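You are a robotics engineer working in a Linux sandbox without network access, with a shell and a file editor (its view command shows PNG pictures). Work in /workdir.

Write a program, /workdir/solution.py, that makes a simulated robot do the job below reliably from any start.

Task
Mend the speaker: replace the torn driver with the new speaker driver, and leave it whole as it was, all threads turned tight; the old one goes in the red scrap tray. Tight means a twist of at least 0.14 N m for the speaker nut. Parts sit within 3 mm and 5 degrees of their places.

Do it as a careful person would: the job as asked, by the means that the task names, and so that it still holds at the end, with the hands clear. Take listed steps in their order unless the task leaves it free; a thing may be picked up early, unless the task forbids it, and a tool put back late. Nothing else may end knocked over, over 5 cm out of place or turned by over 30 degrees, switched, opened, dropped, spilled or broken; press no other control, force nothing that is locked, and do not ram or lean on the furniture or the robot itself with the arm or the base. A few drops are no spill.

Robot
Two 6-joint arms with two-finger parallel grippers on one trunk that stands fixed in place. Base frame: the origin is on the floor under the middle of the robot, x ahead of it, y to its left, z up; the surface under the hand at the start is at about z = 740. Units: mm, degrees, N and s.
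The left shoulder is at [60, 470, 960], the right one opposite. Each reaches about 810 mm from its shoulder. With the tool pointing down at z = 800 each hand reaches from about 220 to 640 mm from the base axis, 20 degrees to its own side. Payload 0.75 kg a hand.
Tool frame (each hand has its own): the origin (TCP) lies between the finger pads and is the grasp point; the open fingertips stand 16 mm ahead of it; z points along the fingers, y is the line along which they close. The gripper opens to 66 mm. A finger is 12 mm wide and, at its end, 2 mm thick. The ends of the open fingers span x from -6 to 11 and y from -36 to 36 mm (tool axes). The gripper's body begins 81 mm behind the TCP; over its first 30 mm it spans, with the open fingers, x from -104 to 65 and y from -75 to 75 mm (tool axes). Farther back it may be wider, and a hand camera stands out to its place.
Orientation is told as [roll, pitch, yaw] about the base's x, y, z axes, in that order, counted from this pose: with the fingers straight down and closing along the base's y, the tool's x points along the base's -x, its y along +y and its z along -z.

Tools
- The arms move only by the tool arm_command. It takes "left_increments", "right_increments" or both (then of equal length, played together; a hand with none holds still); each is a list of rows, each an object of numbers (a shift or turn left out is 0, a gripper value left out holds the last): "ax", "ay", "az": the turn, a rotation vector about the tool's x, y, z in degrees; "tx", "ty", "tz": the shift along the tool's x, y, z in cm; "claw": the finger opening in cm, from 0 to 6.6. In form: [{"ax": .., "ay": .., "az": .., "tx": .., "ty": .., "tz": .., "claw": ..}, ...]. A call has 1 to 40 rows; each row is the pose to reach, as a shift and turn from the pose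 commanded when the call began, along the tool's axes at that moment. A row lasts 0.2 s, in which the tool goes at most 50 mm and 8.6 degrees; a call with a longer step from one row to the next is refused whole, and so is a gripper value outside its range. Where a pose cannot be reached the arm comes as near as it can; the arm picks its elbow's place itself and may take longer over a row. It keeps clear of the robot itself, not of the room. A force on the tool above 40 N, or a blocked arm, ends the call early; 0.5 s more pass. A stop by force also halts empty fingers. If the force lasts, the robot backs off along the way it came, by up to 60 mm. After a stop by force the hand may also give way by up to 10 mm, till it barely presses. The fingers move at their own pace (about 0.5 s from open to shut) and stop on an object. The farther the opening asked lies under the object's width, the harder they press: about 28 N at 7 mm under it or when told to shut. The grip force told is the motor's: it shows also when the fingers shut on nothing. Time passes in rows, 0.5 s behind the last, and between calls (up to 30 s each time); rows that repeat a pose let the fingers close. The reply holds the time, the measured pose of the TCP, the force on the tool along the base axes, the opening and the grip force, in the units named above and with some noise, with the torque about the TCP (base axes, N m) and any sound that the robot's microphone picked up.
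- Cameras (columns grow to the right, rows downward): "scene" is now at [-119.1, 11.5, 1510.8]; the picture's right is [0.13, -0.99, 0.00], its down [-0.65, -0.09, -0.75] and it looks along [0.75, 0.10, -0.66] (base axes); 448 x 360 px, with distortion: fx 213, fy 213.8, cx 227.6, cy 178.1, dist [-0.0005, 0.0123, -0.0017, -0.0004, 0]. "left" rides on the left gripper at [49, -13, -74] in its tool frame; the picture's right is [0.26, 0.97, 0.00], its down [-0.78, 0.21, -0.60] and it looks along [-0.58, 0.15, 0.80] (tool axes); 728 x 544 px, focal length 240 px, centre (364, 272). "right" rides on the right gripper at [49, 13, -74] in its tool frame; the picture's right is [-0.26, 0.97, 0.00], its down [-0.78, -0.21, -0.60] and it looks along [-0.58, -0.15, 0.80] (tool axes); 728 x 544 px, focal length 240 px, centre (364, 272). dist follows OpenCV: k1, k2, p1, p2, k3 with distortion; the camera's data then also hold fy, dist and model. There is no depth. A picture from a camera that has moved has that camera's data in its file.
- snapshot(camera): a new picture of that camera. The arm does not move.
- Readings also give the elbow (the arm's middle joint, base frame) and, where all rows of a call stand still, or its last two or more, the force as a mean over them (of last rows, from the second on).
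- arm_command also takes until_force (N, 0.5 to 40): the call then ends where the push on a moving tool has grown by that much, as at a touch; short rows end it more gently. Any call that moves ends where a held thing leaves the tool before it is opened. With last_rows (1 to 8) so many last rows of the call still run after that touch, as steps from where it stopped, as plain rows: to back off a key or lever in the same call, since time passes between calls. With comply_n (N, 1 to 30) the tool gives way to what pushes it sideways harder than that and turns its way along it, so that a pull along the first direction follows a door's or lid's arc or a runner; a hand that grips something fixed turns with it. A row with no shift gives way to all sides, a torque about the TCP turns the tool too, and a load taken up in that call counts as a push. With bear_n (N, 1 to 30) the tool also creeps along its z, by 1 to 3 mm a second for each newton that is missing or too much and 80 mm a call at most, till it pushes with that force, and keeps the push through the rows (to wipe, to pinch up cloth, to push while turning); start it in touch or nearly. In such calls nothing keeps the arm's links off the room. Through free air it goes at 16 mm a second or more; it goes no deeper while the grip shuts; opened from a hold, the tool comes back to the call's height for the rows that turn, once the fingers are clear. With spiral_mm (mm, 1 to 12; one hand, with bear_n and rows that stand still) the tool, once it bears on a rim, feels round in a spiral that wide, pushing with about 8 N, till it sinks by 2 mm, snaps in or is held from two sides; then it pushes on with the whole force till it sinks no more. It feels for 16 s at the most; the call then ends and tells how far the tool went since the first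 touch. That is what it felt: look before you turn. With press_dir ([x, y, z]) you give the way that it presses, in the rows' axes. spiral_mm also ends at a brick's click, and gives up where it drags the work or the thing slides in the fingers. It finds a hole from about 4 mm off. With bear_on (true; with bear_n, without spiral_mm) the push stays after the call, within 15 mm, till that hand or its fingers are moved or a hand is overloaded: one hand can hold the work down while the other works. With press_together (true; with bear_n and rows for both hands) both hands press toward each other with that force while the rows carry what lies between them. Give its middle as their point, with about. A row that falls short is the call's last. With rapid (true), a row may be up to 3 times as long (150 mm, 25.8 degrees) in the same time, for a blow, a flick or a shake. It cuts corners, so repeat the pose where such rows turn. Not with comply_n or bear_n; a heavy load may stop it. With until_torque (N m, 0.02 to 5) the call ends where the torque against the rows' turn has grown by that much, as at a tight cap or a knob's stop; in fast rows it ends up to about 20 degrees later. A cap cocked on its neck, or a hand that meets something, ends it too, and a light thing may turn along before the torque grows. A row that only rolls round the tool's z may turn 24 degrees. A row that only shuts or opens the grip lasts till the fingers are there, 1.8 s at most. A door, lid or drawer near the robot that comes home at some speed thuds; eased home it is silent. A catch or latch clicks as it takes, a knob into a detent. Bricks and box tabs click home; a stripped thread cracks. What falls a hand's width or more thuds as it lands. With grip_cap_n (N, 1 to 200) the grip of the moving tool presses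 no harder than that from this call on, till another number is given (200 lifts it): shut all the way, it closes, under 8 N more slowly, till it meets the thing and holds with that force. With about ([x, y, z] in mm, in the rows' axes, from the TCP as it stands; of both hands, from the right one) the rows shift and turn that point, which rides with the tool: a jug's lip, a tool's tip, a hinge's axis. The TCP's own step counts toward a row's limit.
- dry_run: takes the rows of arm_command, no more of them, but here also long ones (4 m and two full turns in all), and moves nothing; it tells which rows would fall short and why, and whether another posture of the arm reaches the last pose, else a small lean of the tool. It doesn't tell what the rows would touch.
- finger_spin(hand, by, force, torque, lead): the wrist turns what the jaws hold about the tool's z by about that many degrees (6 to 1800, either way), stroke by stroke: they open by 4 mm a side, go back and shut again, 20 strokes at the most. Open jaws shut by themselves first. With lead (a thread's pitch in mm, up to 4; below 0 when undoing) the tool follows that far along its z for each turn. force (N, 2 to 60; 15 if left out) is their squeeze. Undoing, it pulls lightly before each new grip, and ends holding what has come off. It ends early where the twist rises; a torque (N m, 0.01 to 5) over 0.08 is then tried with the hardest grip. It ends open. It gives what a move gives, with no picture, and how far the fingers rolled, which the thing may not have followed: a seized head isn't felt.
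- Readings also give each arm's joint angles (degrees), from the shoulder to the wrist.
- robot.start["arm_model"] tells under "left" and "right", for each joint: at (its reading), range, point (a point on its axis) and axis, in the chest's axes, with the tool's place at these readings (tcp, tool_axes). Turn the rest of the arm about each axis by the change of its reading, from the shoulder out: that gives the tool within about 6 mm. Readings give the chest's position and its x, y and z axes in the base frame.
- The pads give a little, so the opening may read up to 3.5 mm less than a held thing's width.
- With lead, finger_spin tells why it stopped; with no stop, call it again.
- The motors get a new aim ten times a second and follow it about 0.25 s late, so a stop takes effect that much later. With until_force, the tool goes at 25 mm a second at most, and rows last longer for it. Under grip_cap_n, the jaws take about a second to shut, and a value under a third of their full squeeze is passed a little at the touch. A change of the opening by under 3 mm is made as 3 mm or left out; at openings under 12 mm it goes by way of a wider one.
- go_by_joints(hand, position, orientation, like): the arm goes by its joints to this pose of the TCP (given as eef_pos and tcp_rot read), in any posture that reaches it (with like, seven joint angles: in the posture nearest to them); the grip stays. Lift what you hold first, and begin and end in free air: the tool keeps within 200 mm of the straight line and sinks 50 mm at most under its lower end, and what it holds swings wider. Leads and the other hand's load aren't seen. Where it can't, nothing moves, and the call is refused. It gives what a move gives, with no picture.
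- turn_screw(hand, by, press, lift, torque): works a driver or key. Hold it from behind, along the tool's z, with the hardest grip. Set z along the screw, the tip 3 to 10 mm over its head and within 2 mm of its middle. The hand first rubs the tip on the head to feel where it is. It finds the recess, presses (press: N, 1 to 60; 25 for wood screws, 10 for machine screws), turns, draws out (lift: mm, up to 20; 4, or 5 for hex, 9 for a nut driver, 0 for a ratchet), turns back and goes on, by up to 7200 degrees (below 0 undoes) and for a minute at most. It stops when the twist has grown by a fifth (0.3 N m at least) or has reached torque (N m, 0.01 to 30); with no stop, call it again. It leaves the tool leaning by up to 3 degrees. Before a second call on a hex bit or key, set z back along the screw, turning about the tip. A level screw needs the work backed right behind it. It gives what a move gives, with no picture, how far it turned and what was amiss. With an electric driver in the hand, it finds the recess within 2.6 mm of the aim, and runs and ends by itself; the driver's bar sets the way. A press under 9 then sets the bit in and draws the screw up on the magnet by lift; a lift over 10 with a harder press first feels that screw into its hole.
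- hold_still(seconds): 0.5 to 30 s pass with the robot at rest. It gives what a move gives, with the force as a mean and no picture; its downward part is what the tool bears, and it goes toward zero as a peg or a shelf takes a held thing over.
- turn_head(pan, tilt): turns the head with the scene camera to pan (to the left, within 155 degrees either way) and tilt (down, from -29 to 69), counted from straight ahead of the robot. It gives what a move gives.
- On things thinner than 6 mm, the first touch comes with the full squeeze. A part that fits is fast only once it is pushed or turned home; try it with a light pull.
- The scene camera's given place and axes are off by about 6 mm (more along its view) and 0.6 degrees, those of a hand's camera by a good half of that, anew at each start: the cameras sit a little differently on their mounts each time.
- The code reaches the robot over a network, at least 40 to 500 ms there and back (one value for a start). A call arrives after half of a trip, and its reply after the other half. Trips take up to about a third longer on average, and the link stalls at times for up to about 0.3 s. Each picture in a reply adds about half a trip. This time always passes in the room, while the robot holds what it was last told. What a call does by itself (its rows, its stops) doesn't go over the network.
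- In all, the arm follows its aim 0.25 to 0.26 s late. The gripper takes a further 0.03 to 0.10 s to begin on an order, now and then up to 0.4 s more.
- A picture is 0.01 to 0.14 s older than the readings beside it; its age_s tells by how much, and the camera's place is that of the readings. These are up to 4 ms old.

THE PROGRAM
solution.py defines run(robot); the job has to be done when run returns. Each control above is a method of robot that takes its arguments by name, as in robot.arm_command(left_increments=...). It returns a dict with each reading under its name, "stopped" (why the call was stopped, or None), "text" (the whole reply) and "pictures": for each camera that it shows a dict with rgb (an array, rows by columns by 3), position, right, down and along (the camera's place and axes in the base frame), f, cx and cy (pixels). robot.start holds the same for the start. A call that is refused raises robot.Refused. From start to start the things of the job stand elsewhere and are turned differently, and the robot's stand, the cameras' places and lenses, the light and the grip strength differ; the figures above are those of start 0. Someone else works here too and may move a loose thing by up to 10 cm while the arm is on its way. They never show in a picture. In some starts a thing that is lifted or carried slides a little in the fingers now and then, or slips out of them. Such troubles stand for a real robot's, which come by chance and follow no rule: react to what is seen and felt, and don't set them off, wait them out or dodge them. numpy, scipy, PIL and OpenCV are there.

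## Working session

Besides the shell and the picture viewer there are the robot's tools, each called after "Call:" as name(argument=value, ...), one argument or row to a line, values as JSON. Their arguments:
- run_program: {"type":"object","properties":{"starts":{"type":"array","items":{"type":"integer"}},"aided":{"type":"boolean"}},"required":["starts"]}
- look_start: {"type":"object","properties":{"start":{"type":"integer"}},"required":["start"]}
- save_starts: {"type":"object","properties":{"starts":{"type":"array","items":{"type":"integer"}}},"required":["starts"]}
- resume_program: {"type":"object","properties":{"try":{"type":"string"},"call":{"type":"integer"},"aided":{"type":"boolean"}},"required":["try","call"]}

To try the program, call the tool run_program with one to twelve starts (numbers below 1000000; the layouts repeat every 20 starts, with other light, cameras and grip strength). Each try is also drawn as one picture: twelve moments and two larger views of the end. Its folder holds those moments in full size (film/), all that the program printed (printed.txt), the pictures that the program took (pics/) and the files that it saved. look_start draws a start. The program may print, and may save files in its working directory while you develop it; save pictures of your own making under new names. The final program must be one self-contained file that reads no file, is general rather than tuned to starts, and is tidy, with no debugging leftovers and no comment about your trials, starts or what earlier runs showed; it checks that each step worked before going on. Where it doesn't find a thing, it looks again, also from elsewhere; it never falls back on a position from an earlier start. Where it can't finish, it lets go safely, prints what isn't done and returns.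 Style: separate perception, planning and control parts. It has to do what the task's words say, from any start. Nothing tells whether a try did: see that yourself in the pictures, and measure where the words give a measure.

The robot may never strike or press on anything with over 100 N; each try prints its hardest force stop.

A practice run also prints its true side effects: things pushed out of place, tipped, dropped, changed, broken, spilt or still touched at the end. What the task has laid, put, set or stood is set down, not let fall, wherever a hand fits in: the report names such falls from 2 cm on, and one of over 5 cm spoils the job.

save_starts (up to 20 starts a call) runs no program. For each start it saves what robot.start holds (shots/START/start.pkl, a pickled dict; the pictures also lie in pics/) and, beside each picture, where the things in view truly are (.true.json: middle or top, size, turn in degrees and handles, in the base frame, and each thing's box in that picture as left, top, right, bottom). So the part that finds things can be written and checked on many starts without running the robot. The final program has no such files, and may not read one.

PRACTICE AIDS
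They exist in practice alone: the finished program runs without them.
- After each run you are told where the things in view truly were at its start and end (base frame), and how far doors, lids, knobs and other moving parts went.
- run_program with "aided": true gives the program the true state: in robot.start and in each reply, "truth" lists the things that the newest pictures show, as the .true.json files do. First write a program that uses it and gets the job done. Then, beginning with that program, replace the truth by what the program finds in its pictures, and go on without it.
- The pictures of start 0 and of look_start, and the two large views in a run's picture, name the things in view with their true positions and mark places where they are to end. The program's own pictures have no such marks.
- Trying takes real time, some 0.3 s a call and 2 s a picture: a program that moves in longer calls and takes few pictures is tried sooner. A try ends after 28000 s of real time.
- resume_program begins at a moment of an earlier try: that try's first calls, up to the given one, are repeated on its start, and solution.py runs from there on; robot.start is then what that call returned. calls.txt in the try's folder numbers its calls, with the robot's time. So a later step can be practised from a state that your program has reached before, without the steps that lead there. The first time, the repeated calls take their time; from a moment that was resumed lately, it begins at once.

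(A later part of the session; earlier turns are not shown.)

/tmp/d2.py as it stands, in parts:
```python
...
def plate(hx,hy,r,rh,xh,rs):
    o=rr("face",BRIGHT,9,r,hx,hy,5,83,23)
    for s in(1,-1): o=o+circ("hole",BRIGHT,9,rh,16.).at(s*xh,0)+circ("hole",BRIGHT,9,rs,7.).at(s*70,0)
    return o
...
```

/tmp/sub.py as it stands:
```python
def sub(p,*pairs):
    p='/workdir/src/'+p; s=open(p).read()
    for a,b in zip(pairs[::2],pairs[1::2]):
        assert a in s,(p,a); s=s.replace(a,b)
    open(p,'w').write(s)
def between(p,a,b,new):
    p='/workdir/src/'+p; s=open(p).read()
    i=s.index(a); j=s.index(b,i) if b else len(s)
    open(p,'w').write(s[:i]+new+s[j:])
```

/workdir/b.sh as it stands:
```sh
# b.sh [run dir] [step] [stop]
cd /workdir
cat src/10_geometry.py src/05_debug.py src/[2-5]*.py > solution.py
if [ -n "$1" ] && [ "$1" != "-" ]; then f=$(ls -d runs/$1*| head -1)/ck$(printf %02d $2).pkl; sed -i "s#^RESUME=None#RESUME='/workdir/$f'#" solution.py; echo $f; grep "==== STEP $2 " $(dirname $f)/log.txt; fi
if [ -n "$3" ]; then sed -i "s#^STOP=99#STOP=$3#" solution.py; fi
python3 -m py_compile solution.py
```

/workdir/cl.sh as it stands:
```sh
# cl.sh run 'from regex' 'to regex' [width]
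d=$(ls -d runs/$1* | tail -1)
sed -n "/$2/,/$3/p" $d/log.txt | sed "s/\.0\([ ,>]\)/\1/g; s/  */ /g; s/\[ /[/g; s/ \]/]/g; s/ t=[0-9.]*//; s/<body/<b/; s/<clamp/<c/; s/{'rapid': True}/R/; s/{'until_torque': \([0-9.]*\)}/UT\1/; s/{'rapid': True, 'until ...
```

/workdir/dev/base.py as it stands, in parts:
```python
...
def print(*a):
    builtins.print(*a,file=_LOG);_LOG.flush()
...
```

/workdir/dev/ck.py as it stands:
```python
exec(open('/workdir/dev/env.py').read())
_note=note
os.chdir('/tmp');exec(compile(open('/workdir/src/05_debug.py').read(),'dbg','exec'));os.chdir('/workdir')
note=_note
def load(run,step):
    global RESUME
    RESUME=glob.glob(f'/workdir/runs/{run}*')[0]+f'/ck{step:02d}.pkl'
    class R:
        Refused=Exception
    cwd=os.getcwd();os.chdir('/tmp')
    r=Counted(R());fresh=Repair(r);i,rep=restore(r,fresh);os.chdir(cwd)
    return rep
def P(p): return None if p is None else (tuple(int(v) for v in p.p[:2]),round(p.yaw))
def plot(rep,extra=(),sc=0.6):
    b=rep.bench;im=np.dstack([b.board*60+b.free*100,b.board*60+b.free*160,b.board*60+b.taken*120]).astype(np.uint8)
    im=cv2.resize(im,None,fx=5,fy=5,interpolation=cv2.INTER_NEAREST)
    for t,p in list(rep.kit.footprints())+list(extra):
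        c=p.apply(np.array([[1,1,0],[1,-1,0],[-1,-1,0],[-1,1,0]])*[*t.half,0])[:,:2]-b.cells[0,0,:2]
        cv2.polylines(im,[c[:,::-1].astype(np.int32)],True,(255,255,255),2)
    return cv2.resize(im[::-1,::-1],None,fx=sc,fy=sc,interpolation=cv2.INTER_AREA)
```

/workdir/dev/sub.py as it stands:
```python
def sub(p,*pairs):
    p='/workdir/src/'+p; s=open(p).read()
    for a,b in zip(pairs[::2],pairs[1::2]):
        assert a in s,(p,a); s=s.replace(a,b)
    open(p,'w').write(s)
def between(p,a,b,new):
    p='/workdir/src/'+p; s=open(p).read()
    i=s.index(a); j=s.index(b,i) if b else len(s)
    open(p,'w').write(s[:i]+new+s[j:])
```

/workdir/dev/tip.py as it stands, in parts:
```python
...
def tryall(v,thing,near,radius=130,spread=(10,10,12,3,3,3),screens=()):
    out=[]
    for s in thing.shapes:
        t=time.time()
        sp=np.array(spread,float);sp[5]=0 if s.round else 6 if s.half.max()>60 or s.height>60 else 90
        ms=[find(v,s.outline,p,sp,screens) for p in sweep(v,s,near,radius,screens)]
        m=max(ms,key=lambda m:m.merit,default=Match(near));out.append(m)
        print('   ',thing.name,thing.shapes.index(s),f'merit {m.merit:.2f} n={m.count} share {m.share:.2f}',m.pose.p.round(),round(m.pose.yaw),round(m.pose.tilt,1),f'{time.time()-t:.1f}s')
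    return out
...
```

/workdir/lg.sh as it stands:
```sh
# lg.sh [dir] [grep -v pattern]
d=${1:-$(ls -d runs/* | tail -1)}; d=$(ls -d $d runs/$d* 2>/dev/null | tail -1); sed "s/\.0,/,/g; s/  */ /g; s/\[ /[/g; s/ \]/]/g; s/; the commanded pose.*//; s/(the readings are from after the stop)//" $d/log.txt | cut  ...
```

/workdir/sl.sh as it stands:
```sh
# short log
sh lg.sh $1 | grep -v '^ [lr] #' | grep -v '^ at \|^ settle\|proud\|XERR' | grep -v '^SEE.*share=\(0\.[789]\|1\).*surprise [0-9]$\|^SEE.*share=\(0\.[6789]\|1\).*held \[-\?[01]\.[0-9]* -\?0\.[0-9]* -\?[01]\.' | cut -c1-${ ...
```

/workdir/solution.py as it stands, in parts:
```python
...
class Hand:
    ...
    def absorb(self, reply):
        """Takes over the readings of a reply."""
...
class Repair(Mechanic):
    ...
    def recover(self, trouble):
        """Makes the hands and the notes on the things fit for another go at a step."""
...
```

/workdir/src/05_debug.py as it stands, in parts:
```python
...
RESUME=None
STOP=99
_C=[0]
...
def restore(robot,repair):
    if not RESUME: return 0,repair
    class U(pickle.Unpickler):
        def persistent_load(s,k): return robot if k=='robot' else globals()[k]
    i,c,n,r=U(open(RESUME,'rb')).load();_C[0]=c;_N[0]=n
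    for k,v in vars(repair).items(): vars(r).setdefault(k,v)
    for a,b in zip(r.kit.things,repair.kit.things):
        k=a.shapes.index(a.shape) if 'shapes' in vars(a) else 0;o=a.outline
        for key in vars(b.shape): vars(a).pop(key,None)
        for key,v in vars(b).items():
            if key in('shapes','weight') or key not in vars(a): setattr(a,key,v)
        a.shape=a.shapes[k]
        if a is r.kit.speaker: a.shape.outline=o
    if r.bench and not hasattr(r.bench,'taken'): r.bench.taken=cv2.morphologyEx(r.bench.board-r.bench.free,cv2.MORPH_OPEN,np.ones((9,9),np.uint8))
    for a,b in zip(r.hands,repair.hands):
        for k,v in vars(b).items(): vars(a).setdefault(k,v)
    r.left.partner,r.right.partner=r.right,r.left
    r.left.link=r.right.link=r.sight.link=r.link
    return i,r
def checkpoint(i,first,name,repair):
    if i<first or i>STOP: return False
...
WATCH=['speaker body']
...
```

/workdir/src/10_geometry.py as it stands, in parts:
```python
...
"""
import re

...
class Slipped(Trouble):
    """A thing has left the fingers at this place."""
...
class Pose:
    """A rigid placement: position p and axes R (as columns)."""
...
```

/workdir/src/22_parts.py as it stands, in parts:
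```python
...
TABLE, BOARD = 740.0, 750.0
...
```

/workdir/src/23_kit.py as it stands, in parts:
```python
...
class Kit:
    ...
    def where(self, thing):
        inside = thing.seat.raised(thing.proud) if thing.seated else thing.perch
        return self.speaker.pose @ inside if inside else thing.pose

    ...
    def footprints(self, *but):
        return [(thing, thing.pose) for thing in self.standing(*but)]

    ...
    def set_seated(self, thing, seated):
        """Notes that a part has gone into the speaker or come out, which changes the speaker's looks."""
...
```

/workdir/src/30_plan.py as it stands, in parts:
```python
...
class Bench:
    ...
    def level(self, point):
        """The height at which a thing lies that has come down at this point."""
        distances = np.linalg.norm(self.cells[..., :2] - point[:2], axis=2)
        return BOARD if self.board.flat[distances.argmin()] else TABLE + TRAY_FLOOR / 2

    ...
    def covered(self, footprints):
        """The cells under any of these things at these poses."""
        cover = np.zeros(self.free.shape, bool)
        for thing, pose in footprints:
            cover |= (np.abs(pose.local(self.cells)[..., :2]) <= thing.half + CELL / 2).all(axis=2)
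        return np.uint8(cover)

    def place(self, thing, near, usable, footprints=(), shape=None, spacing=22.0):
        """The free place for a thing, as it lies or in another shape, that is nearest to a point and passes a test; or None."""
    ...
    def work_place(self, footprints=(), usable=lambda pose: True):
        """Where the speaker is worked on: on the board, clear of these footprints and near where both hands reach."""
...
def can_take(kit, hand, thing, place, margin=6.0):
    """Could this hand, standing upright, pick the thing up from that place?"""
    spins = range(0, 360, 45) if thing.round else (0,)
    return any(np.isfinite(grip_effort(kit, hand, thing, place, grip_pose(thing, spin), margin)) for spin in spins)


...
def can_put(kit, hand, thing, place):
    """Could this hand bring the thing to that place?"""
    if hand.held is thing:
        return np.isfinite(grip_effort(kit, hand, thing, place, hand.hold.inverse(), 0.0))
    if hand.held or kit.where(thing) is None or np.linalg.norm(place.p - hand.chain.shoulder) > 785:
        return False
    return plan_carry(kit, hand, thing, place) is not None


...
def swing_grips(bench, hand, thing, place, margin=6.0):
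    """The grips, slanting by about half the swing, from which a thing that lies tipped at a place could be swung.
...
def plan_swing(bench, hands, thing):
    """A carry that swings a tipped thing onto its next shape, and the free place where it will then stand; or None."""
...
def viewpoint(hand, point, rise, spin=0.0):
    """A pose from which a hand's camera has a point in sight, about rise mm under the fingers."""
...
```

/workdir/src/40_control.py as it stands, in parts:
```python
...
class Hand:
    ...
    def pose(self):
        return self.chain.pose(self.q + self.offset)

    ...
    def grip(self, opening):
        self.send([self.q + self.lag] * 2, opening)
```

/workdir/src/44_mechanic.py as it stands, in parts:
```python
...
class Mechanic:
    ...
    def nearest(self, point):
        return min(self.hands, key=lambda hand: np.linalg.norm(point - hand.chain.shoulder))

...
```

```bash
cd /workdir && sed -i 's/^import re$/import re\nfrom itertools import product/' src/10_geometry.py && python3 dev/plancheck.py 9 10 2>&1 | cut -c1-300; python3 dev/plancheck2.py 031_start37 034_start93 031_start39 033_start70 034_start70 | cut -c1-260
```

```text
9 w(355,95)|spk l0|gri >(400,270)X |nut >(260,20) |nut >(260,160) |cla >(410,370)X |r15|r33|l0|l0|l0|l0|l0 0.5
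['10 w(355, 95)', 'new (394, -73)>(260, -70) r0', 'spk l0', 'gri >(380, 270)X ', 'nut >(260, 20) ', 'nut >(260, 160) ', 'FAIL clamp plate']
Traceback (most recent call last):
  File "/workdir/dev/plancheck.py", line 33, in <module>
    if C(L,part,work@part.seat,True)=='FAIL': hand_on(part,RELAY_PLACE)
       ~^^^^^^^^^^^^^^^^^^^^^^^^^^^^
  File "/workdir/dev/plancheck.py", line 17, in C
    c=plan_carry(kit,h,th,tg,into);return f"{h.side[0]}{lean(c)}" if c else 'FAIL'
  File "/workdir/src/30_plan.py", line 187, in plan_carry
    take, give = ({spin: grip_effort(kit, hand, thing, place, grip_pose(thing, spin, lean))
    ^^^^^^^^^^
  File "/workdir/src/30_plan.py", line 187, in <genexpr>
    take, give = ({spin: grip_effort(kit, hand, thing, place, grip_pose(thing, spin, lean))
                         ~~~~~~~~~~~^^^^^^^^^^^^^^^^^^^^^^^^^^^^^^^^^^^^^^^^^^^^^^^^^^^^^^^
  File "/workdir/src/30_plan.py", line 156, in grip_effort
    tool = place @ grip
           ~~~~~~^~~~~~
TypeError: unsupported operand type(s) for @: 'NoneType' and 'Pose'
031_start37 w(355,95)|FAIL new driver|spk l0|gri >(470,90) |new (601,18)>(550,170) l42|nut >(310,-40) |nut >(290,230) |cla >(410,300) |r15|r33|l0|l0|l0|l0|l0 0.8
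034_start93 w(355,95)|new (504,-107)>(390,240) l50|spk l0|gri >(470,90) |nut >(280,20)X |nut >(270,160)X |cla >(430,310)X |r15|r33|l0|l0|l0|l0|l0 4.7
031_start39 w(355,95)|new (534,-110)>(260,-70) r15|spk l0|gri >(470,90) |nut >(260,20) |nut >(270,160)X |cla >(410,300) |r15|r33|l0|l0|l0|l0|l0 6.8
033_start70 w(355,95)|new (392,-63)>(260,-60) r0|spk l0|gri >(460,220) |nut >(260,20) |nut >(260,160) |cla >(320,280)X |r15|r33|l0|l0|l0|l0|l0 0.8
034_start70 w(355,95)|new (393,-57)>(260,-60) r0|spk l0|gri >(460,220) |nut >(260,20) |nut >(260,160) |cla >(320,280)X |r15|r33|l0|l0|l0|l0|l0 0.9
```

```bash
cd /workdir && sed -i 's/hand.chain.shoulder) > 785/hand.chain.shoulder) > 750/' src/30_plan.py && cat > /tmp/a.py <<'EOF'
exec(open('/workdir/dev/ck.py').read())
rep=load('034_start70',1);kit=rep.kit;L,R=rep.hands;b=rep.bench
kit.speaker.pose=b.work_place();kit.spare.pose=Pose.level((260,-60,BOARD))
for th in (kit.grille,kit.plate):
  kit.set_seated(th,False)
  for sp,mg in((22,13),(12,8)):
    ok=[]
    def u(p):
        if can_take(kit,L,th,p,mg): ok.append(P(p))
    b.place(th,np.array([400,200]),u,spacing=sp)
    print(th.name,sp,len(ok))
    for yaw in(90,0):
        xs=sorted({p[0][0] for p in ok if p[1]==yaw})
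        print('   yaw',yaw,' '.join(f"{x}:{min(p[0][1] for p in ok if p[1]==yaw and p[0][0]==x)}..{max(p[0][1] for p in ok if p[1]==yaw and p[0][0]==x)}" for x in xs))
EOF
python3 /tmp/a.py; grep -n "FINGER_PARTS" -A6 src/20_camera.py | head -30
```

```text
grille 22 61
   yaw 90 250:220..220 260:230..230 270:230..230 440:230..230 450:230..230 460:220..230
   yaw 0 310:270..280 320:270..290 330:270..290 340:270..290 350:270..290 360:270..290 370:270..290 380:270..290 390:270..290 400:270..290 410:270..290 420:270..290 430:270..290 440:270..290 450:280..290 460:280..290 470:280..290 480:280..290 490:290..290 500:290..290 510:290..290 520:290..290 530:290..290
grille 12 71
   yaw 90 250:220..220 260:220..230 270:220..230 280:220..230 430:220..230 440:220..230 450:220..230 460:220..230
   yaw 0 310:260..280 320:260..290 330:270..290 340:270..290 350:270..290 360:270..290 370:270..290 380:270..290 390:270..290 400:270..290 410:270..290 420:270..290 430:270..290 440:270..290 450:280..290 460:280..290 470:280..290 480:280..290 490:290..290 500:290..290 510:290..290 520:290..290 530:290..290
clamp plate 22 91
   yaw 90 240:70..220 250:220..230 260:230..230 270:230..230 440:230..230 450:230..230 460:220..230 470:230..230
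   yaw 0 300:270..280 310:270..290 320:270..290 330:270..290 340:270..290 350:270..290 360:270..290 370:270..290 380:270..290 390:270..290 400:270..290 410:270..290 420:240..290 430:270..290 440:270..290 450:270..290 460:270..290 470:280..290 480:280..290 490:280..290 500:280..290 510:290..290 520:290..290 530:290..290 540:290..290 550:290..290
clamp plate 12 104
   yaw 90 240:60..220 250:220..230 260:220..230 270:220..230 280:220..230 430:220..230 440:220..230 450:220..230 460:220..230 470:230..230
   yaw 0 300:260..280 310:260..290 320:260..290 330:270..290 340:270..290 350:270..290 360:270..290 370:270..290 380:270..290 390:270..290 400:270..290 410:270..290 420:230..290 430:270..290 440:270..290 450:270..290 460:270..290 470:280..290 480:280..290 490:280..290 500:280..290 510:290..290 520:290..290 530:290..290 540:290..290 550:290..290
20:FINGER_PARTS = [
21-    [(-1, 0, 16), (8.5, 0, 16), (-1, 2.6, 16), (8.5, 2.6, 16), (-23, 6, -45), (15, 6, -45),
22-     (19, 23, -31), (-23, 27, -45)],
23-    [(19, 20, -29), (29, 30, -42), (29, 30, -56), (22, 8, -48), (22, 8, -70), (-23, 6, -43),
24-     (-23, 6, -80), (-23, 60, -80), (27, 60, -70), (27, 60, -45)],
25-]
26-
--
88:            for part in FINGER_PARTS for flip in (1, MIRROR)]
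89-
90-
91-def fit_mount(side, picture, opening):
92-    """Finds a hand camera's true place from the fingers in its picture; also the share of edges found."""
93-    lens, nominal = Lens(picture), nominal_mount(side)
94-    image = cv2.GaussianBlur(picture["rgb"].max(axis=2).astype(np.float32), (0, 0), 0.7)
```

```bash
cd /workdir && cat > /tmp/e.py <<'EOF'
exec(open('/workdir/dev/sub.py').read())
f='30_plan.py'
between(f,"def plan_handing(","def viewpoint(",'''def leaves_room(bench, hand, thing, pose):
    """With a thing put there, is a place left for the clamp plate, if that is yet to come off the open speaker?"""
    kit = bench.kit
    if kit.grille.seated or not kit.plate.seated or kit.spare.seated:
        return True
    return bool(bench.place(kit.plate, pose.p[:2], lambda place: can_take(kit, hand, kit.plate, place, 13.0), [(thing, pose)]))


def plan_handing(bench, hands, thing, taker, near, footprints=()):
    """A hand and a free place for it to put a thing, from where the taker can pick it up; or None.

    Where room is short, it does with narrower margins.
    """
    kit = bench.kit
    givers = [hand for hand in sorted(hands, key=lambda hand: np.linalg.norm(hand.chain.shoulder[:2] - near))
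              if hand.held is thing or kit.where(thing) and can_put(kit, hand, thing, kit.where(thing))]
    for narrow, giver in product((False, True), givers):
        margin, spacing = (8.0, 12.0) if narrow else (13.0, 22.0)

        def suits(pose):
            taken = any(swing_grips(bench, taker, thing, pose, margin)) if thing.swing else can_take(kit, taker, thing, pose, margin)
            return taken and can_put(kit, giver, thing, pose) and (narrow or leaves_room(bench, taker, thing, pose))

        place = bench.place(thing, near, suits, footprints, spacing=spacing)
        if place:
            return giver, place
    return None


''')
EOF
python3 /tmp/e.py; python3 dev/plancheck.py 2>&1 | cut -c1-200; python3 dev/plancheck2.py | cut -c1-220
```

```text
0 w(355,95)|new (446,-21)>(450,50) r25|spk l0|gri >(530,140) |nut >(290,-40) |nut >(310,250) |cla >(410,300) |r15|r33|l0|l0|l0|l0|l0 0.5
1 w(355,95)|spk l0|gri >(460,250)X |nut >(300,-40) |nut >(310,250) |cla >(410,390) |r15|r33|l0|l0|l0|l0|l0 0.6
2 w(355,95)|new (552,124)>(530,140) l15|spk l0|gri >(450,230) |nut >(450,50) |nut >(320,250) |cla >(370,370) |r15|r33|l0|l0|l0|l0|l0 0.8
3 w(355,95)|new (308,161)>(260,160) l0|spk l0|gri >(470,100) |nut >(260,20) |nut >(270,220) |cla >(410,300) |r15|r33|l0|l0|l0|l0|l0 0.8
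4 w(355,95)|new (393,-67)>(260,-70) r0|spk l0|gri >(450,230) |nut >(260,20) |nut >(260,160) |cla >(350,300) |r15|r33|l0|l0|l0|l0|l0 0.8
5 w(355,95)|new (336,98)>(260,100) l0|spk l0|gri >(470,90) |nut >(260,20) |nut >(260,170) |cla >(410,300) |r15|r33|l0|l0|l0|l0|l0 0.7
6 w(355,95)|new (392,137)>(450,140) l0|spk l0|gri >(440,280) |nut >(260,20) |nut >(260,160) |cla >(340,300) |r15|r33|l0|l0|l0|l0|l0 0.8
7 w(355,95)|spk r20|gri >(520,120) |nut >(290,-40) |nut >(290,230) |cla >(370,300) |r15|r33|l0|l0|l0|l0|l0 0.5
8 w(355,95)|new (430,22)>(450,50) l0|spk l0|gri >(450,230) |nut >(260,20) |nut >(260,160) |cla >(350,300) |r15|r33|l0|l0|l0|l0|l0 0.9
9 w(355,95)|spk l0|gri >(400,270)X |nut >(260,20) |nut >(260,160) |cla >(410,370)X |r15|r33|l0|l0|l0|l0|l0 0.7
10 w(355,95)|new (394,-73)>(260,-70) r0|spk l0|gri >(380,270)X |nut >(260,20) |nut >(260,90) |cla >(240,210) |r15|r33|l0|l0|l0|l0|l0 5.6
11 w(355,95)|spk l0|gri >(470,90) |nut >(320,-40) |nut >(360,250) |cla >(420,300) |r15|r33|l0|l0|l0|l0|l0 0.7
12 w(355,95)|spk l0|gri >(470,90) |nut >(260,20) |nut >(260,160) |cla >(470,290) |r15|r33|l0|l0|l0|l0|l0 0.5
13 w(355,95)|new (498,-118)>(440,30) r15|spk l0|gri >(470,170) |nut >(290,-40) |nut >(280,160)X |cla >(410,310)X |r15|r33|l0|l0|l0|l0|l0 2.8
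14 w(355,95)|spk l0|gri >(460,250) |nut >(260,20) |nut >(260,160) |cla >(360,300) |r15|r33|l0|l0|l0|l0|l0 0.5
15 w(360,95)|new (476,20)>(460,60) l15|spk l0|gri >(540,150) |nut >(460,120) |nut >(340,250) |cla >(420,300) |r15|r33|l0|l0|l0|l0|l0 0.8
16 w(355,95)|spk l0|gri >(470,90) |nut >(280,60)X |nut >(290,230) |cla >(470,300) |r15|r33|l0|l0|l0|l0|l0 0.5
17 w(355,95)|new (583,17)>(460,60) r50|spk l0|gri >(470,200) |nut >(320,-40) |nut >(300,250) |cla >(410,340)X |r15|r33|l0|l0|l0|l0|l0 1.0
18 w(355,95)|new (459,-58)>(450,50) r25|spk l0|gri >(470,190) |nut >(260,20) |nut >(260,160) |cla >(390,310) |r15|r33|l0|l0|l0|l0|l0 1.1
['19 w(355, 95)', 'FAIL new driver']
19 w(355,95)|FAIL new driver|spk l0|gri >(470,90) |new (522,-113)>(310,-50) r0|nut >(270,20)X |nut >(290,230) |cla >(440,290) |r15|r33|l0|l0|l0|l0|l0 8.1
034_start60 w(355,95)|new (448,-10)>(450,50) r25|spk l0|gri >(530,140) |nut >(290,-40) |nut >(310,250) |cla >(410,300) |r15|r33|l0|l0|l0|l0|l0 0.5
034_start81 w(355,95)|spk l0|gri >(460,250)X |nut >(280,20)X |nut >(290,230) |cla >(410,390) |r15|r33|l0|l0|l0|l0|l0 0.4
034_start82 w(355,95)|new (564,125)>(540,150) l15|spk l0|gri >(460,220) |nut >(450,50) |nut >(320,250) |cla >(380,340) |r15|r33|l0|l0|l0|l0|l0 0.9
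034_start63 w(355,95)|new (313,161)>(260,160) l0|spk l0|gri >(470,90) |nut >(260,20) |nut >(270,220) |cla >(410,300) |r15|r33|l0|l0|l0|l0|l0 0.9
034_start84 w(355,95)|new (389,-66)>(260,-70) r0|spk l0|gri >(470,90) |nut >(260,20) |nut >(260,160) |cla >(410,300) |r15|r33|l0|l0|l0|l0|l0 1.0
034_start85 w(355,95)|new (331,99)>(260,100) l0|spk l0|gri >(470,90) |nut >(260,20) |nut >(260,170) |cla >(410,300) |r15|r33|l0|l0|l0|l0|l0 0.8
034_start66 w(355,95)|new (398,142)>(450,140) l0|spk l0|gri >(440,280) |nut >(260,20) |nut >(260,160) |cla >(340,300) |r15|r33|l0|l0|l0|l0|l0 0.9
034_start87 w(355,95)|spk r20|gri >(520,120) |nut >(300,-40) |nut >(300,250) |cla >(410,310) |r15|r33|l0|l0|l0|l0|l0 0.7
033_start48 w(355,95)|spk l0|gri >(470,170) |nut >(260,20) |nut >(260,160) |cla >(390,300) |r15|r33|l0|l0|l0|l0|l0 0.4
034_start69 w(355,95)|spk l0|gri >(410,270)X |nut >(260,20) |nut >(260,160) |cla >(410,370)X |r15|r33|l0|l0|l0|l0|l0 0.5
034_start70 w(355,95)|new (393,-57)>(260,-60) r0|spk l0|gri >(460,220) |nut >(260,20) |nut >(260,160) |cla >(320,280)X |r15|r33|l0|l0|l0|l0|l0 0.9
033_start71 w(355,95)|spk l0|gri >(470,90) |nut >(330,-40) |nut >(350,250) |cla >(410,300) |r15|r33|l0|l0|l0|l0|l0 0.7
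034_start92 w(355,95)|spk l0|gri >(470,90) |nut >(260,20) |nut >(260,160) |cla >(460,290) |r15|r33|l0|l0|l0|l0|l0 0.7
034_start93 w(355,95)|new (504,-107)>(440,30) r15|spk l0|gri >(520,120) |nut >(280,20)X |nut >(270,160)X |cla >(440,280) |r15|r33|l0|l0|l0|l0|l0 3.9
033_start74 w(355,95)|spk l0|gri >(460,250) |nut >(260,20) |nut >(260,160) |cla >(360,300) |r15|r33|l0|l0|l0|l0|l0 0.4
033_start75 w(355,95)|new (488,25)>(460,60) l15|spk l0|gri >(540,150) |nut >(330,-40) |nut >(320,250) |cla >(410,300) |r15|r33|l0|l0|l0|l0|l0 0.9
033_start76 w(355,95)|spk l0|gri >(470,90) |nut >(280,20)X |nut >(280,160)X |cla >(470,290) |r15|r33|l0|l0|l0|l0|l0 0.5
031_start37 w(355,95)|FAIL new driver|spk l0|gri >(470,90) |new (601,18)>(550,170) l42|nut >(310,-40) |nut >(290,230) |cla >(410,300) |r15|r33|l0|l0|l0|l0|l0 1.0
033_start78 w(355,95)|new (470,-57)>(450,50) r25|spk l0|gri >(470,190) |nut >(260,20) |nut >(260,160) |cla >(390,310) |r15|r33|l0|l0|l0|l0|l0 0.8
031_start39 w(355,95)|new (534,-110)>(260,-70) r15|spk l0|gri >(470,90) |nut >(260,20) |nut >(270,160)X |cla >(410,300) |r15|r33|l0|l0|l0|l0|l0 2.6
```

```bash
cd /workdir && cat > /tmp/e.py <<'EOF'
exec(open('/workdir/dev/sub.py').read())
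f='30_plan.py'
sub(f,"Where room is short, it does with narrower margins.","A thing that is in a hand already makes do with narrower margins where room is short.",
"for narrow, giver in product((False, True), givers):","for giver, narrow in [(hand, False) for hand in givers] + [(hand, True) for hand in hands if hand.held is thing]:")
sub('10_geometry.py',"from itertools import product\n","")
EOF
python3 /tmp/e.py; python3 dev/plancheck.py 10 13 17 19 2>&1 | cut -c1-200
cat > dev/swingcheck.py <<'EOF'
exec(open('/workdir/dev/ck.py').read())
rng=np.random.default_rng(int(sys.argv[1]) if sys.argv[1:] else 0)
def lean(c): return round(np.degrees(np.arccos(abs(c.grip.R[2,2]))))
def simulate(rep,th):
    kit,bench,H=rep.kit,rep.bench,rep.hands;out=[]
    for _ in range(7):
        if not th.swing: return True,out
        plan=plan_swing(bench,H,th)
        if plan:
            c,place=plan;th.shape=th.then;th.pose=place;out.append(f"S{c.hand.side[0]}{P(place)}")
        else:
            pl=plan_handing(bench,H,th,rep.nearest(th.pose.p),th.pose.p[:2])
            if not pl: out.append('FAIL');return False,out
            th.pose=pl[1];out.append(f"M{pl[0].side[0]}{P(pl[1])}")
    return not th.swing,out
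for run in ('034_start93','034_start69','034_start60','034_start84'):
  for step,name,shapes in ((9,'spare',(1,2)),(11,'nut',(1,)),(14,'grille',(1,2))):
    try: rep=load(run,step)
    except Exception as e: continue
    kit=rep.kit;th=kit.nuts[0] if name=='nut' else getattr(kit,name);th.perch=None;p0=th.pose
    if p0 is None: continue
    for s in shapes:
      for n in range(4):
        th.shape=th.shapes[s]
        for _ in range(200):
            c=(p0.p[:2] if n%2 else np.array([355,95]))+rng.normal(size=2)*[50,60]
            th.pose=Pose.level([*c,BOARD],rng.uniform(-180,180) if name!='grille' else 90+rng.normal()*25+180*rng.integers(2))
            if not (rep.bench.covered([(th,th.pose)])&(rep.bench.covered(kit.footprints(th))|(1-rep.bench.free))).any(): break
        a=P(th.pose);t=time.time();ok,out=simulate(rep,th);print(run[-2:],name,s,a,'ok' if ok else 'NO',' '.join(out).replace(', ',','),f'{time.time()-t:.1f}s',flush=True)
EOF
time python3 dev/swingcheck.py
```

```text
10 w(355,95)|new (394,-73)>(260,-70) r0|spk l0|gri >(380,270)X |nut >(260,20) |nut >(260,90) |cla >(240,210) |r15|r33|l0|l0|l0|l0|l0 5.3
['13 w(355, 95)', 'FAIL new driver']
13 w(355,95)|FAIL new driver|spk l0|gri >(470,90) |new (498,-118)>(310,-50) r0|nut >(280,100)X |nut >(280,160)X |cla >(410,290)X |r15|r33|l0|l0|l0|l0|l0 3.1
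17 w(355,95)|new (583,17)>(460,60) r50|spk l0|gri >(470,200) |nut >(320,-40) |nut >(300,250) |cla >(410,340)X |r15|r33|l0|l0|l0|l0|l0 1.0
['19 w(355, 95)', 'FAIL new driver']
19 w(355,95)|FAIL new driver|spk l0|gri >(470,90) |new (522,-113)>(310,-50) r0|nut >(270,20)X |nut >(290,230) |cla >(440,290) |r15|r33|l0|l0|l0|l0|l0 4.3
93 spare 1 ((291, 57), -179) ok Ml((280,230),-90) Sl((280,230),90) 0.3s
93 spare 1 ((360, -97), 53) ok Mr((360,-100),90) Sr((360,-100),-90) 0.1s
93 spare 1 ((317, 196), -175) NO FAIL 0.0s
93 spare 1 ((371, -83), 165) ok Sr((370,-80),-90) 0.0s
93 spare 2 ((397, 164), 168) ok Ml((450,230),90) Sl((450,270),90) Sl((450,270),90) 0.1s
93 spare 2 ((334, -52), -93) ok Sr((330,-70),-90) Mr((330,-70),90) Sr((330,-70),-90) 0.1s
93 spare 2 ((407, 179), 19) ok Ml((450,230),90) Sl((450,270),90) Sl((450,270),90) 0.2s
93 spare 2 ((313, -35), -164) ok Sr((310,-70),-90) Mr((310,-70),90) Sr((310,-70),-90) 0.1s
69 spare 1 ((437, 150), -114) NO FAIL 0.0s
69 spare 1 ((442, 250), 60) ok Ml((450,360),-90) Sl((450,410),90) 0.1s
69 spare 1 ((406, -21), -129) NO FAIL 0.0s
69 spare 1 ((430, 133), -120) NO FAIL 0.0s
69 spare 2 ((409, 91), 98) ok Ml((300,220),90) Sl((240,220),-90) Sl((250,220),90) 0.9s
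69 spare 2 ((409, 99), 166) ok Ml((300,220),90) Sl((240,220),-90) Sl((250,220),90) 0.7s
69 spare 2 ((290, 66), -148) ok Ml((270,210),90) Sl((270,220),90) Ml((270,220),-90) Sl((270,220),90) 0.4s
69 spare 2 ((447, 334), -10) ok Sl((450,370),90) Ml((450,370),-90) Sl((450,410),90) 0.1s
69 nut 1 ((423, 155), 3) ok Ml((420,210),-90) Sl((420,210),90) 0.2s
69 nut 1 ((227, -50), 28) NO FAIL 0.0s
69 nut 1 ((281, 167), -4) ok Ml((280,190),-90) Sl((280,200),90) 0.1s
69 nut 1 ((188, -60), 167) ok Sr((240,-60),90) 0.0s
69 grille 1 ((443, 106), -100) ok Ml((440,200),90) Sl((440,200),90) Sl((440,200),90) 0.3s
69 grille 1 ((464, 248), 72) ok Ml((440,250),90) Sl((440,250),90) Sl((440,250),90) 0.1s
69 grille 1 ((426, 122), 81) NO FAIL 0.0s
69 grille 1 ((479, -68), -87) ok Sr((470,-70),-90) Mr((430,-110),90) Sr((430,-50),-90) 1.2s
69 grille 2 ((415, 133), -76) NO FAIL 0.0s
69 grille 2 ((404, 134), -83) NO FAIL 0.0s
69 grille 2 ((456, 71), 68) ok Ml((440,150),-90) Sl((440,150),180) Ml((430,170),90) Sl((430,170),90) 0.2s
69 grille 2 ((457, 114), 74) ok Ml((440,150),-90) Sl((440,150),180) Ml((430,170),90) Sl((430,170),90) 0.1s
60 spare 1 ((412, 71), 140) NO FAIL 0.0s
60 spare 1 ((458, 113), 10) ok Ml((480,290),90) Sl((480,290),90) 0.4s
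60 spare 1 ((402, 127), 11) ok Ml((480,290),90) Sl((480,290),90) 0.3s
60 spare 1 ((510, -42), -9) ok Sr((510,-40),-90) 0.0s
60 spare 2 ((407, 141), -47) ok Ml((480,280),90) Sl((480,290),90) Sl((480,290),90) 1.0s
60 spare 2 ((461, 81), 136) ok Ml((480,280),90) Sl((480,290),90) Sl((480,290),90) 2.3s
60 spare 2 ((416, 112), 0) ok Ml((480,280),90) Sl((480,290),90) Sl((480,290),90) 1.3s
60 spare 2 ((441, 56), -24) ok Ml((480,280),90) Sl((480,290),90) Sl((480,290),90) 1.7s
60 nut 1 ((451, 207), 180) ok Sl((450,210),90) 0.0s
60 nut 1 ((279, -5), 101) ok Sr((290,-40),-90) 0.0s
60 nut 1 ((446, 112), 3) ok Ml((450,160),-90) Sl((430,160),90) 0.3s
60 nut 1 ((364, -12), -127) NO FAIL 0.0s
60 grille 1 ((395, 64), 99) NO FAIL 0.0s
60 grille 1 ((550, 64), 94) NO FAIL 0.0s
60 grille 1 ((408, 34), -109) ok Sl((410,40),90) Sr((410,40),-90) 0.1s
60 grille 1 ((519, 117), 92) ok Sl((520,120),90) Ml((450,190),90) Sl((450,190),90) 1.6s
60 grille 2 ((394, 14), -101) NO FAIL 0.0s
60 grille 2 ((528, 127), -107) ok Ml((530,130),-90) Sl((530,130),180) Ml((490,170),-90) Sl((490,170),90) 1.5s
60 grille 2 ((417, 116), 103) ok Ml((430,140),90) Sl((430,140),180) Ml((410,150),90) Sl((410,150),90) 0.1s
60 grille 2 ((575, 243), -86) ok Sl((560,240),180) Ml((550,240),-90) Sl((550,240),90) 0.1s
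84 spare 1 ((315, -16), 129) NO FAIL 0.0s
84 spare 1 ((249, -59), -117) NO FAIL 0.0s
84 spare 1 ((417, 38), 24) ok Ml((240,100),90) Sl((240,100),90) 0.4s
84 spare 1 ((163, -35), 176) NO FAIL 0.0s
84 spare 2 ((414, 74), 175) ok Ml((340,-60),90) Sr((340,-60),-90) Mr((340,-60),90) Sr((340,-60),-90) 0.7s
84 spare 2 ((259, -109), 98) ok Sr((260,-110),-90) Mr((260,-110),90) Sr((260,-130),90) 0.1s
84 spare 2 ((302, -8), -64) ok Sr((280,-40),-90) Mr((280,-40),90) Sr((280,-40),-90) 0.1s
84 spare 2 ((302, -91), -109) ok Sr((300,-90),-90) Mr((300,-90),90) Sr((300,-90),-90) 0.1s
84 nut 1 ((474, 107), -140) NO FAIL 0.0s
84 nut 1 ((224, 100), -176) NO FAIL 0.0s
84 nut 1 ((332, 222), -83) ok Sl((330,230),90) 0.0s
84 nut 1 ((261, 20), -53) ok Ml((250,20),90) Sl((240,20),90) 0.0s
84 grille 1 ((426, 84), 81) NO FAIL 0.0s
84 grille 1 ((406, 140), 93) NO FAIL 0.0s
84 grille 1 ((403, 92), 78) NO FAIL 0.0s
84 grille 1 ((441, 196), 84) ok Ml((430,200),90) Sl((430,200),90) Sl((430,200),90) 0.1s
84 grille 2 ((442, 52), 68) ok Sr((430,50),0) Sl((430,110),90) 0.0s
84 grille 2 ((461, 42), -103) ok Ml((430,170),-90) Sl((430,170),180) Ml((430,170),90) Sl((430,170),90) 0.4s
84 grille 2 ((258, 48), -92) NO FAIL 0.0s
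84 grille 2 ((433, 213), -88) ok Sl((430,210),180) Ml((430,210),90) Sl((430,210),90) 0.1s
real	0m22.666s
user	0m22.629s
sys	0m0.180s
```

```bash
cd /workdir && sh b.sh 034_start93 9 9 && sh sl.sh 034_start93 | sed -n '/STEP 3/,/STEP 4/p;/STEP 8/,$p' | head -50
```

```text
runs/034_start93/ck09.pkl
==== STEP 9 fitting the new driver call 281 real 976 cpu 46
==== STEP 3 bringing the new driver within reach call 101 real 392 cpu 27
SEE 22 r new driver n=67 share=0.94 step [1.1 2. 3. -0.5 -0.2 -0.2] surprise 29
==== STEP 4 taking the first nut off call 118 real 436 cpu 30
==== STEP 8 putting the torn driver in the scrap tray call 253 real 907 cpu 42
==== STEP 9 fitting the new driver call 281 real 976 cpu 46
TROUBLE the new driver slipped out of the fingers 
SEE 51 l new driver n=48 share=0.52 part [1.1 2.6 -22.7 2.7 6.2 -0.]
SEE 53 l new driver n=48 share=0.60 part [0.1 0.9 -20.6 -0.4 1.3 0.]
SEE 54 r new driver n=67 share=0.27 step [15.5 -15.3 -24.4 -0.2 0.1 -0.] surprise 11
SEE 55 r new driver n=69 share=0.28 step [17. -17.3 19. 0.1 -0.1 -0.] surprise 4
SEE 56 r new driver n=21 share=0.48 step [-97.6 35.4 23.9 0.1 0.1 0.] surprise 17
SPOT new driver [(array([262., 17.]), 90, 65, 0.34), (array([251., 145.]), 90, 66, 0.38), (array([292., -53.]), 90, 65, 0.58), (array([621., 63.]), 90, 65, 0.29), (array([367., 267.]), 90, 6
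SEE 57 r new driver n=68 share=0.25 step [12.4 -18.2 -6.9 -0.2 0.1 -0.] surprise 2
SPOT new driver [(array([264., 18.]), 90, 65, 0.37), (array([294., -56.]), 90, 65, 0.55), (array([257., 141.]), 90, 65, 0.37), (array([367., 268.]), 90, 66, 0.59), (array([364., 321.]), 90, 
SEE 58 l new driver n=0 share=0.00 step [16.1 -4.7 -33.4 -0.1 -0.1 0.] surprise 19
SPOT new driver [(array([261., 17.]), 90, 65, 0.35), (array([252., 139.]), 90, 65, 0.38), (array([291., -54.]), 90, 65, 0.6), (array([473., -378.]), 90, 65, 0.35), (array([621., 62.]), 90, 6
SEE 59 r new driver n=67 share=0.21 step [15. -16.2 -14.9 -0.3 0.1 -0.] surprise 5
SPOT new driver [(array([295., -52.]), 90, 65, 0.54), (array([265., 16.]), 90, 65, 0.38), (array([253., 145.]), 90, 65, 0.34), (array([475., -375.]), 90, 65, 0.4), (array([626., 62.]), 90, 6
SEE 60 l new driver n=7 share=0.57 step [-106.8 -0.1 6.4 0. 0.1 0.] surprise 13
SEE 61 l new driver n=69 share=0.09 step [-9.1 13.5 73.6 -0.3 -0.3 -0.1] surprise 49
SEE 62 l new driver n=67 share=0.19 step [-49.8 -49.7 -9.6 0. 0.1 0.] surprise 6
SEE 63 l new driver n=0 share=0.00 step [0. 0. 0. 0. 0. 0.] surprise 0
SEE 64 l new driver n=69 share=0.10 step [-42.6 -22.2 1.6 -0. 0.1 0.] surprise 3
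SEE 65 l new driver n=66 share=0.27 step [46.7 5. 47.7 -0.4 -0.7 -0.] surprise 24
SEE 66 r new driver n=14 share=0.36 step [-111.8 5. 5.3 -0. 0.2 -0.] surprise 14
SEE 67 r new driver n=66 share=0.32 step [3.1 34.2 7.9 0.1 0.1 -0.] surprise 2
SEE 68 r new driver n=67 share=0.18 step [-41. -59.2 16.2 -0. -0.1 -0.] surprise 8
SEE 69 r new driver n=20 share=0.35 step [17. 103.7 5.3 0.2 -0.2 0.] surprise 12
SEE 70 r new driver n=29 share=0.38 step [-105.8 -54.4 -6.4 -0.1 0.4 -0.] surprise 16
SEE 71 r new driver n=66 share=0.18 step [76.6 -1.3 30.8 0.5 -0.8 -0.] surprise 16
TROUBLE the new driver was not found 
SPOT new driver [(array([262., 17.]), 90, 65, 0.37), (array([252., 143.]), 90, 66, 0.35), (array([293., -52.]), 90, 65, 0.57), (array([364., 320.]), 90, 65, 0.49), (array([693., 288.]), 90, 
SEE 72 r new driver n=68 share=0.25 step [12. -20.6 -10.8 -0.4 0.2 -0.] surprise 3
SPOT new driver [(array([293., -56.]), 90, 65, 0.57), (array([264., 19.]), 90, 65, 0.38), (array([255., 142.]), 90, 65, 0.34), (array([446., -421.]), 90, 65, 0.38), (array([311., 165.]), 90,
SEE 73 r new driver n=67 share=0.27 step [11.1 -17. -9.5 -0.4 0.3 -0.] surprise 2
SPOT new driver [(array([261., 19.]), 90, 65, 0.37), (array([251., 140.]), 90, 65, 0.37), (array([292., -54.]), 90, 65, 0.57), (array([621., 62.]), 90, 66, 0.38), (array([473., -377.]), 90, 
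SEE 74 r new driver n=67 share=0.27 step [13.5 -18.1 -13.8 -0.6 0.2 -0.] surprise 4
SPOT new driver [(array([264., 16.]), 90, 65, 0.37), (array([296., -52.]), 90, 65, 0.6), (array([254., 142.]), 90, 65, 0.35), (array([313., 170.]), 90, 38, 0.61), (array([474., -375.]), 90, 
SEE 75 r new driver n=67 share=0.27 step [8.6 -21.5 -9.4 -0.4 0.3 -0.] surprise 3
SEE 76 l new driver n=8 share=0.50 step [-106.6 3.6 7.7 0. 0.2 0.] surprise 13
SEE 77 l new driver n=7 share=0.43 step [-108.7 54.6 1.6 0.2 0.2 0.] surprise 16
SEE 78 l new driver n=0 share=0.00 step [0. 0. 0. 0. 0. 0.] surprise 0
SEE 79 l new driver n=0 share=0.00 step [0. 0. 0. 0. 0. 0.] surprise 0
SEE 80 l new driver n=70 share=0.10 step [-45.3 -20.5 13.5 -0. -0.1 -0.] surprise 4
SEE 81 l new driver n=66 share=0.30 step [55. 44.1 20.6 -0.2 -0.1 0.1] surprise 9
SEE 82 r new driver n=10 share=0.50 step [-111.9 5.8 6. -0.1 0.3 -0.] surprise 14
SEE 83 r new driver n=66 share=0.32 step [3.4 35.6 5.7 0.1 0.1 -0.] surprise 2
SEE 84 r new driver n=67 share=0.18 step [-40.1 -53.9 36. 0. -0.4 -0.] surprise 16
SEE 85 r new driver n=0 share=0.00 step [0. 0. 0. 0. 0. 0.] surprise 0
SEE 86 r new driver n=30 share=0.37 step [-103.2 -51. 11.1 -0. 0.2 -0.] surprise 15
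```

```bash
cd /workdir && sh cl.sh 034_start93 'STEP 9' 'SEE 54' 230 | cut -c1-330 | head -40
```

```text
==== STEP 9 fitting the new driver call 281 real 976 cpu 46
 r #282 n=9 p=[336.8 -471.7 1001.2] q6=-3 lag=[0.4 0.2 -0.9 -0.3 0.3 0.5] F=[-0.2 0.5 -3.1] T=[-0.01 -0.03 -0.04] w=65.8 g=0.1 <b 346 89 789 y-82 t0> <driver 342 116 798 y-82 t0> <driver 291 -54 763 y-117 t0>
 l #283 n=25 p=[297.2 -56.8 844.8] q6=-25 lag=[0.2 0.4 -0.3 1.8 0.3 -0.1] F=[-0.6 1.6 1.6] T=[0.03 0.03 0.05] w=66.1 g=0 <b 346 89 789 y-82 t0> <driver 342 116 798 y-82 t0> <driver 291 -54 763 y-117 t0>
SEE 47 l new driver n=69 share=0.91 step [-0. 4.4 1.3 0.3 0.1 -0.] surprise 2
 l #285 n=2 p=[296.5 -56.3 796.5] q6=-25 lag=[0. -0.5 1.8 0.4 -1.1 0.7] F=[-0.5 0.1 1.2] T=[0.05 -0.04 -0.06] w=56 g=0.1 <b 346 89 789 y-82 t0> <driver 291 -54 763 y-117 t0>
SEE 48 l new driver n=70 share=0.73 step [-0.2 0.5 1.6 0.3 0. -0.] surprise 1
 l #287 n=20 p=[289.8 -48.7 784.9] q6=-25 lag=[0. -0.4 -2.4 0.1 0.9 0.3] F=[-0.4 2.8 -0.6] T=[-0.07 0.02 0.] w=56 g=0 <b 346 89 789 y-82 t0> <driver 291 -54 763 y-117 t0>
 l #288 n=22 p=[293.6 -58.1 804.9] q6=-24 lag=[-0. 0.4 0. 0.1 -0.2 -0.1] F=[-3.7 9.4 0.5] T=[0. -0.05 0.03] w=56 g=0 <b 346 89 789 y-82 t0> <driver 291 -54 763 y-117 t0>
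 l #289 n=19 p=[293.6 -57.9 799.5] q6=-25 lag=[0. -0.1 -0. 0.1 0.2 0.1] F=[-0.4 1.6 -0.3] T=[-0.03 -0.06 -0.01] w=56 g=0 <b 346 89 789 y-82 t0> <driver 291 -54 763 y-117 t0>
 l #290 n=22 p=[292.5 -58.6 781.] q6=-24 lag=[-0.1 -0.2 -0.2 0.1 0.7 -0.2] F=[1.7 -5.3 -1.3] T=[0.08 -0.05 0.01] w=56 g=0 <b 346 89 789 y-82 t0> <driver 291 -54 763 y-117 t0>
 l #291 n=19 p=[292.9 -55.9 782.3] q6=-25 lag=[0. 0. -0.5 0.1 0.1 0.1] F=[1.4 -2.7 -1.4] T=[-0.04 -0.02 0.01] w=56 g=0 <b 346 89 789 y-82 t0> <driver 291 -54 763 y-117 t0>
 l #292 n=19 p=[294.4 -58. 787.5] q6=-25 lag=[0.1 -0.2 1. -0. -1. 0.] F=[-3.2 6.6 -0.9] T=[-0.01 -0.03 0.01] w=56 g=0.1 <b 346 89 789 y-82 t0> <driver 291 -54 763 y-117 t0>
 l #293 n=19 p=[293.5 -59. 783.9] q6=-25 lag=[0. 0.2 -0.4 -0.1 0.8 0.2] F=[3.7 -7.4 -1.4] T=[0.01 0.03 0.] w=56 g=0.1 <b 346 89 789 y-82 t0> <driver 291 -54 763 y-117 t0>
 l #294 n=2 p=[292.7 -58.7 783.8] q6=-25 lag=[-0. -0. -0.1 -0.1 0.2 0.1] F=[0.7 -1.7 -0.6] T=[-0.01 0. 0.01] w=39.2 g=31 <b 346 89 789 y-82 t0> <driver 292 -53 763 y-117 t0>
SEE 49 l new driver n=67 share=0.67 held [0. 0.1 -0.2 -0.1 -0.3 0.]
 l #296 n=23 p=[292.4 -59.6 801.9] q6=-25 lag=[-0.1 0.4 -0.2 0.1 0. -0.1] F=[-0.5 1.6 -1.] T=[-0.03 -0.06 0.] w=39.2 g=30.8 <b 346 89 789 y-82 t0> <driver 291 -54 781 y-117 t0>
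 l #297 n=40 p=[292.2 -57.9 883.5] q6=-24 lag=[0. 0. 0. 0. 0. 0.] F=[0.5 -0.1 -3.6] T=[-0.08 0.01 -0.07] w=0 g=16 stopped in row 5 (left hand): the held thing left the tool <b 346 89 789 y-82 t0> <driver 304 -68 767 y-129 t69>
TROUBLE the new driver slipped out of the fingers 
 l #298 n=33 p=[354.2 55.2 919.5] q6=151 lag=[-0.1 -0.3 -0.6 -0.4 0.7 0.6] F=[4.5 -6.7 -0.1] T=[0.1 -0.02 -0.07] w=65.8 g=0 <b 346 89 789 y-82 t0> <driver 304 -68 767 y-129 t69>
SEE 50 l speaker n=139 share=0.88 step [0.4 -0.2 0.4 -0.1 -0.2 -0.] surprise 0
SEE 51 l new driver n=48 share=0.52 part [1.1 2.6 -22.7 2.7 6.2 -0.]
 l #300 n=3 p=[348.3 105.2 952.3] q6=148 lag=[0. -0.7 0.6 -0.5 -0.3 0.2] F=[5.1 -5.6 0.8] T=[-0.02 -0.04 0.08] w=65.8 g=0.1 <b 346 89 789 y-82 t0> <driver 342 116 798 y-82 t0> <driver 304 -68 767 y-129 t69>
SEE 52 l speaker n=128 share=0.95 step [-0.6 1.2 -0.1 0.1 -0.1 -0.1] surprise 3
SEE 53 l new driver n=48 share=0.60 part [0.1 0.9 -20.6 -0.4 1.3 0.]
 l #302 n=28 p=[336.3 470.4 998.6] q6=-2 lag=[0.7 -0.3 -0.9 -1.4 0.1 0.9] F=[1.7 -0.3 -2.1] T=[0.04 -0.04 0.03] w=65.8 g=0.1 <b 346 89 789 y-82 t0> <driver 342 116 798 y-82 t0> <driver 304 -68 767 y-129 t69>
 r #303 n=19 p=[291.7 -57.9 912.1] q6=-2 lag=[0.1 -0.4 -0.5 0.6 -0.2 -0.7] F=[-2.2 -5.9 -1.1] T=[0.06 0. -0.08] w=65.8 g=0 <b 346 89 789 y-82 t0> <driver 342 116 798 y-82 t0> <driver 304 -68 767 y-129 t69>
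SEE 54 r new driver n=67 share=0.27 step [15.5 -15.3 -24.4 -0.2 0.1 -0.] surprise 11
```

```bash
cd /workdir && cat > /tmp/e.py <<'EOF'
exec(open('/workdir/dev/sub.py').read())
sub('05_debug.py',"    return i,r\ndef checkpoint","    if HOOK: exec(open(HOOK).read(),dict(globals(),repair=r,robot=robot,kit=r.kit))\n    return i,r\ndef sync(repair,robot):\n    for h in repair.hands: h.absorb(robot.r.start);h.lag=np.zeros(6)\n    robot.last=robot.r.start\ndef checkpoint","STOP=99","STOP=99\nHOOK=None")
EOF
python3 /tmp/e.py
cat > b.sh <<'EOF'
# b.sh [run dir] [step] [stop] [hook file]
cd /workdir
cat src/10_geometry.py src/05_debug.py src/[2-5]*.py > solution.py
if [ -n "$1" ] && [ "$1" != "-" ]; then f=$(ls -d runs/$1*| head -1)/ck$(printf %02d $2).pkl; sed -i "s#^RESUME=None#RESUME='/workdir/$f'#" solution.py; echo $f; grep "==== STEP $2 " $(dirname $f)/log.txt; fi
if [ -n "$3" ]; then sed -i "s#^STOP=99#STOP=$3#" solution.py; fi
if [ -n "$4" ]; then sed -i "s#^HOOK=None#HOOK='/workdir/dev/$4.py'#" solution.py; fi
python3 -m py_compile solution.py
EOF
cat > dev/h93.py <<'EOF'
sync(repair,robot);WATCH[1:]=['speaker driver'];_C[0]=297
kit.spare.pose=None
repair.recover(Slipped(kit.spare,Pose((292,-58,860))))
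EOF
sh b.sh 034_start93 9 9 h93; sed -n 295,299p runs/034_start93/calls.txt | cut -c1-150
```

```text
runs/034_start93/ck09.pkl
==== STEP 9 fitting the new driver call 281 real 976 cpu 46
295 823.8 s snapshot
296 829.7 s arm_command
297 831.2 s arm_command
298 838.6 s arm_command
299 838.6 s snapshot
```

Call:
resume_program(
  try="034_start93",
  call=297,
  aided=true,
)

```text
start 93: the program ran to its end; ended at 1070 s after 70 calls; force stops 1, the hardest at 45 N; side effects: none; picture: runs/035_start93/film.png
truly, at the start (base frame, mm): speaker body middle [448.0, 166.0, 789.0], turned -133.0 degrees; speaker driver middle [498.0, -118.0, 763.0], turned -148.0 degrees; speaker grille middle [448.0, 166.0, 817.0], turned -133.0 degrees; red scrap tray top [436.0, -393.0, 744.0], turned -122.0 degrees; work board middle [521.0, 68.0, 745.0], turned -86.0 degrees; speaker leaflet middle [695.0, 81.0, 883.0], turned -86.0 degrees
truly, at the end (base frame, mm): speaker body middle [345.0, 89.0, 789.0], turned -83.0 degrees; speaker driver middle [342.0, 116.0, 798.0], turned -82.0 degrees; speaker driver middle [349.0, 61.0, 798.0], turned 64.0 degrees; driver clamp middle [374.0, 292.0, 754.0], turned -90.0 degrees; speaker nut middle [269.0, 142.0, 756.0], turned 164.0 degrees; speaker nut middle [279.0, 13.0, 756.0], turned 164.0 degrees; speaker grille middle [468.0, 89.0, 771.0], turned -89.0 degrees; torn driver middle [440.0, -394.0, 757.0], turned -176.0 degrees; red scrap tray top [440.0, -393.0, 744.0], turned -122.0 degrees; work board middle [522.0, 69.0, 745.0], turned -86.0 degrees; scrap tray middle [440.0, -393.0, 750.0], turned -122.0 degrees; speaker leaflet middle [695.0, 81.0, 883.0], turned -86.0 degrees
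The speaker is mended and the torn driver lies in the scrap tray.
```

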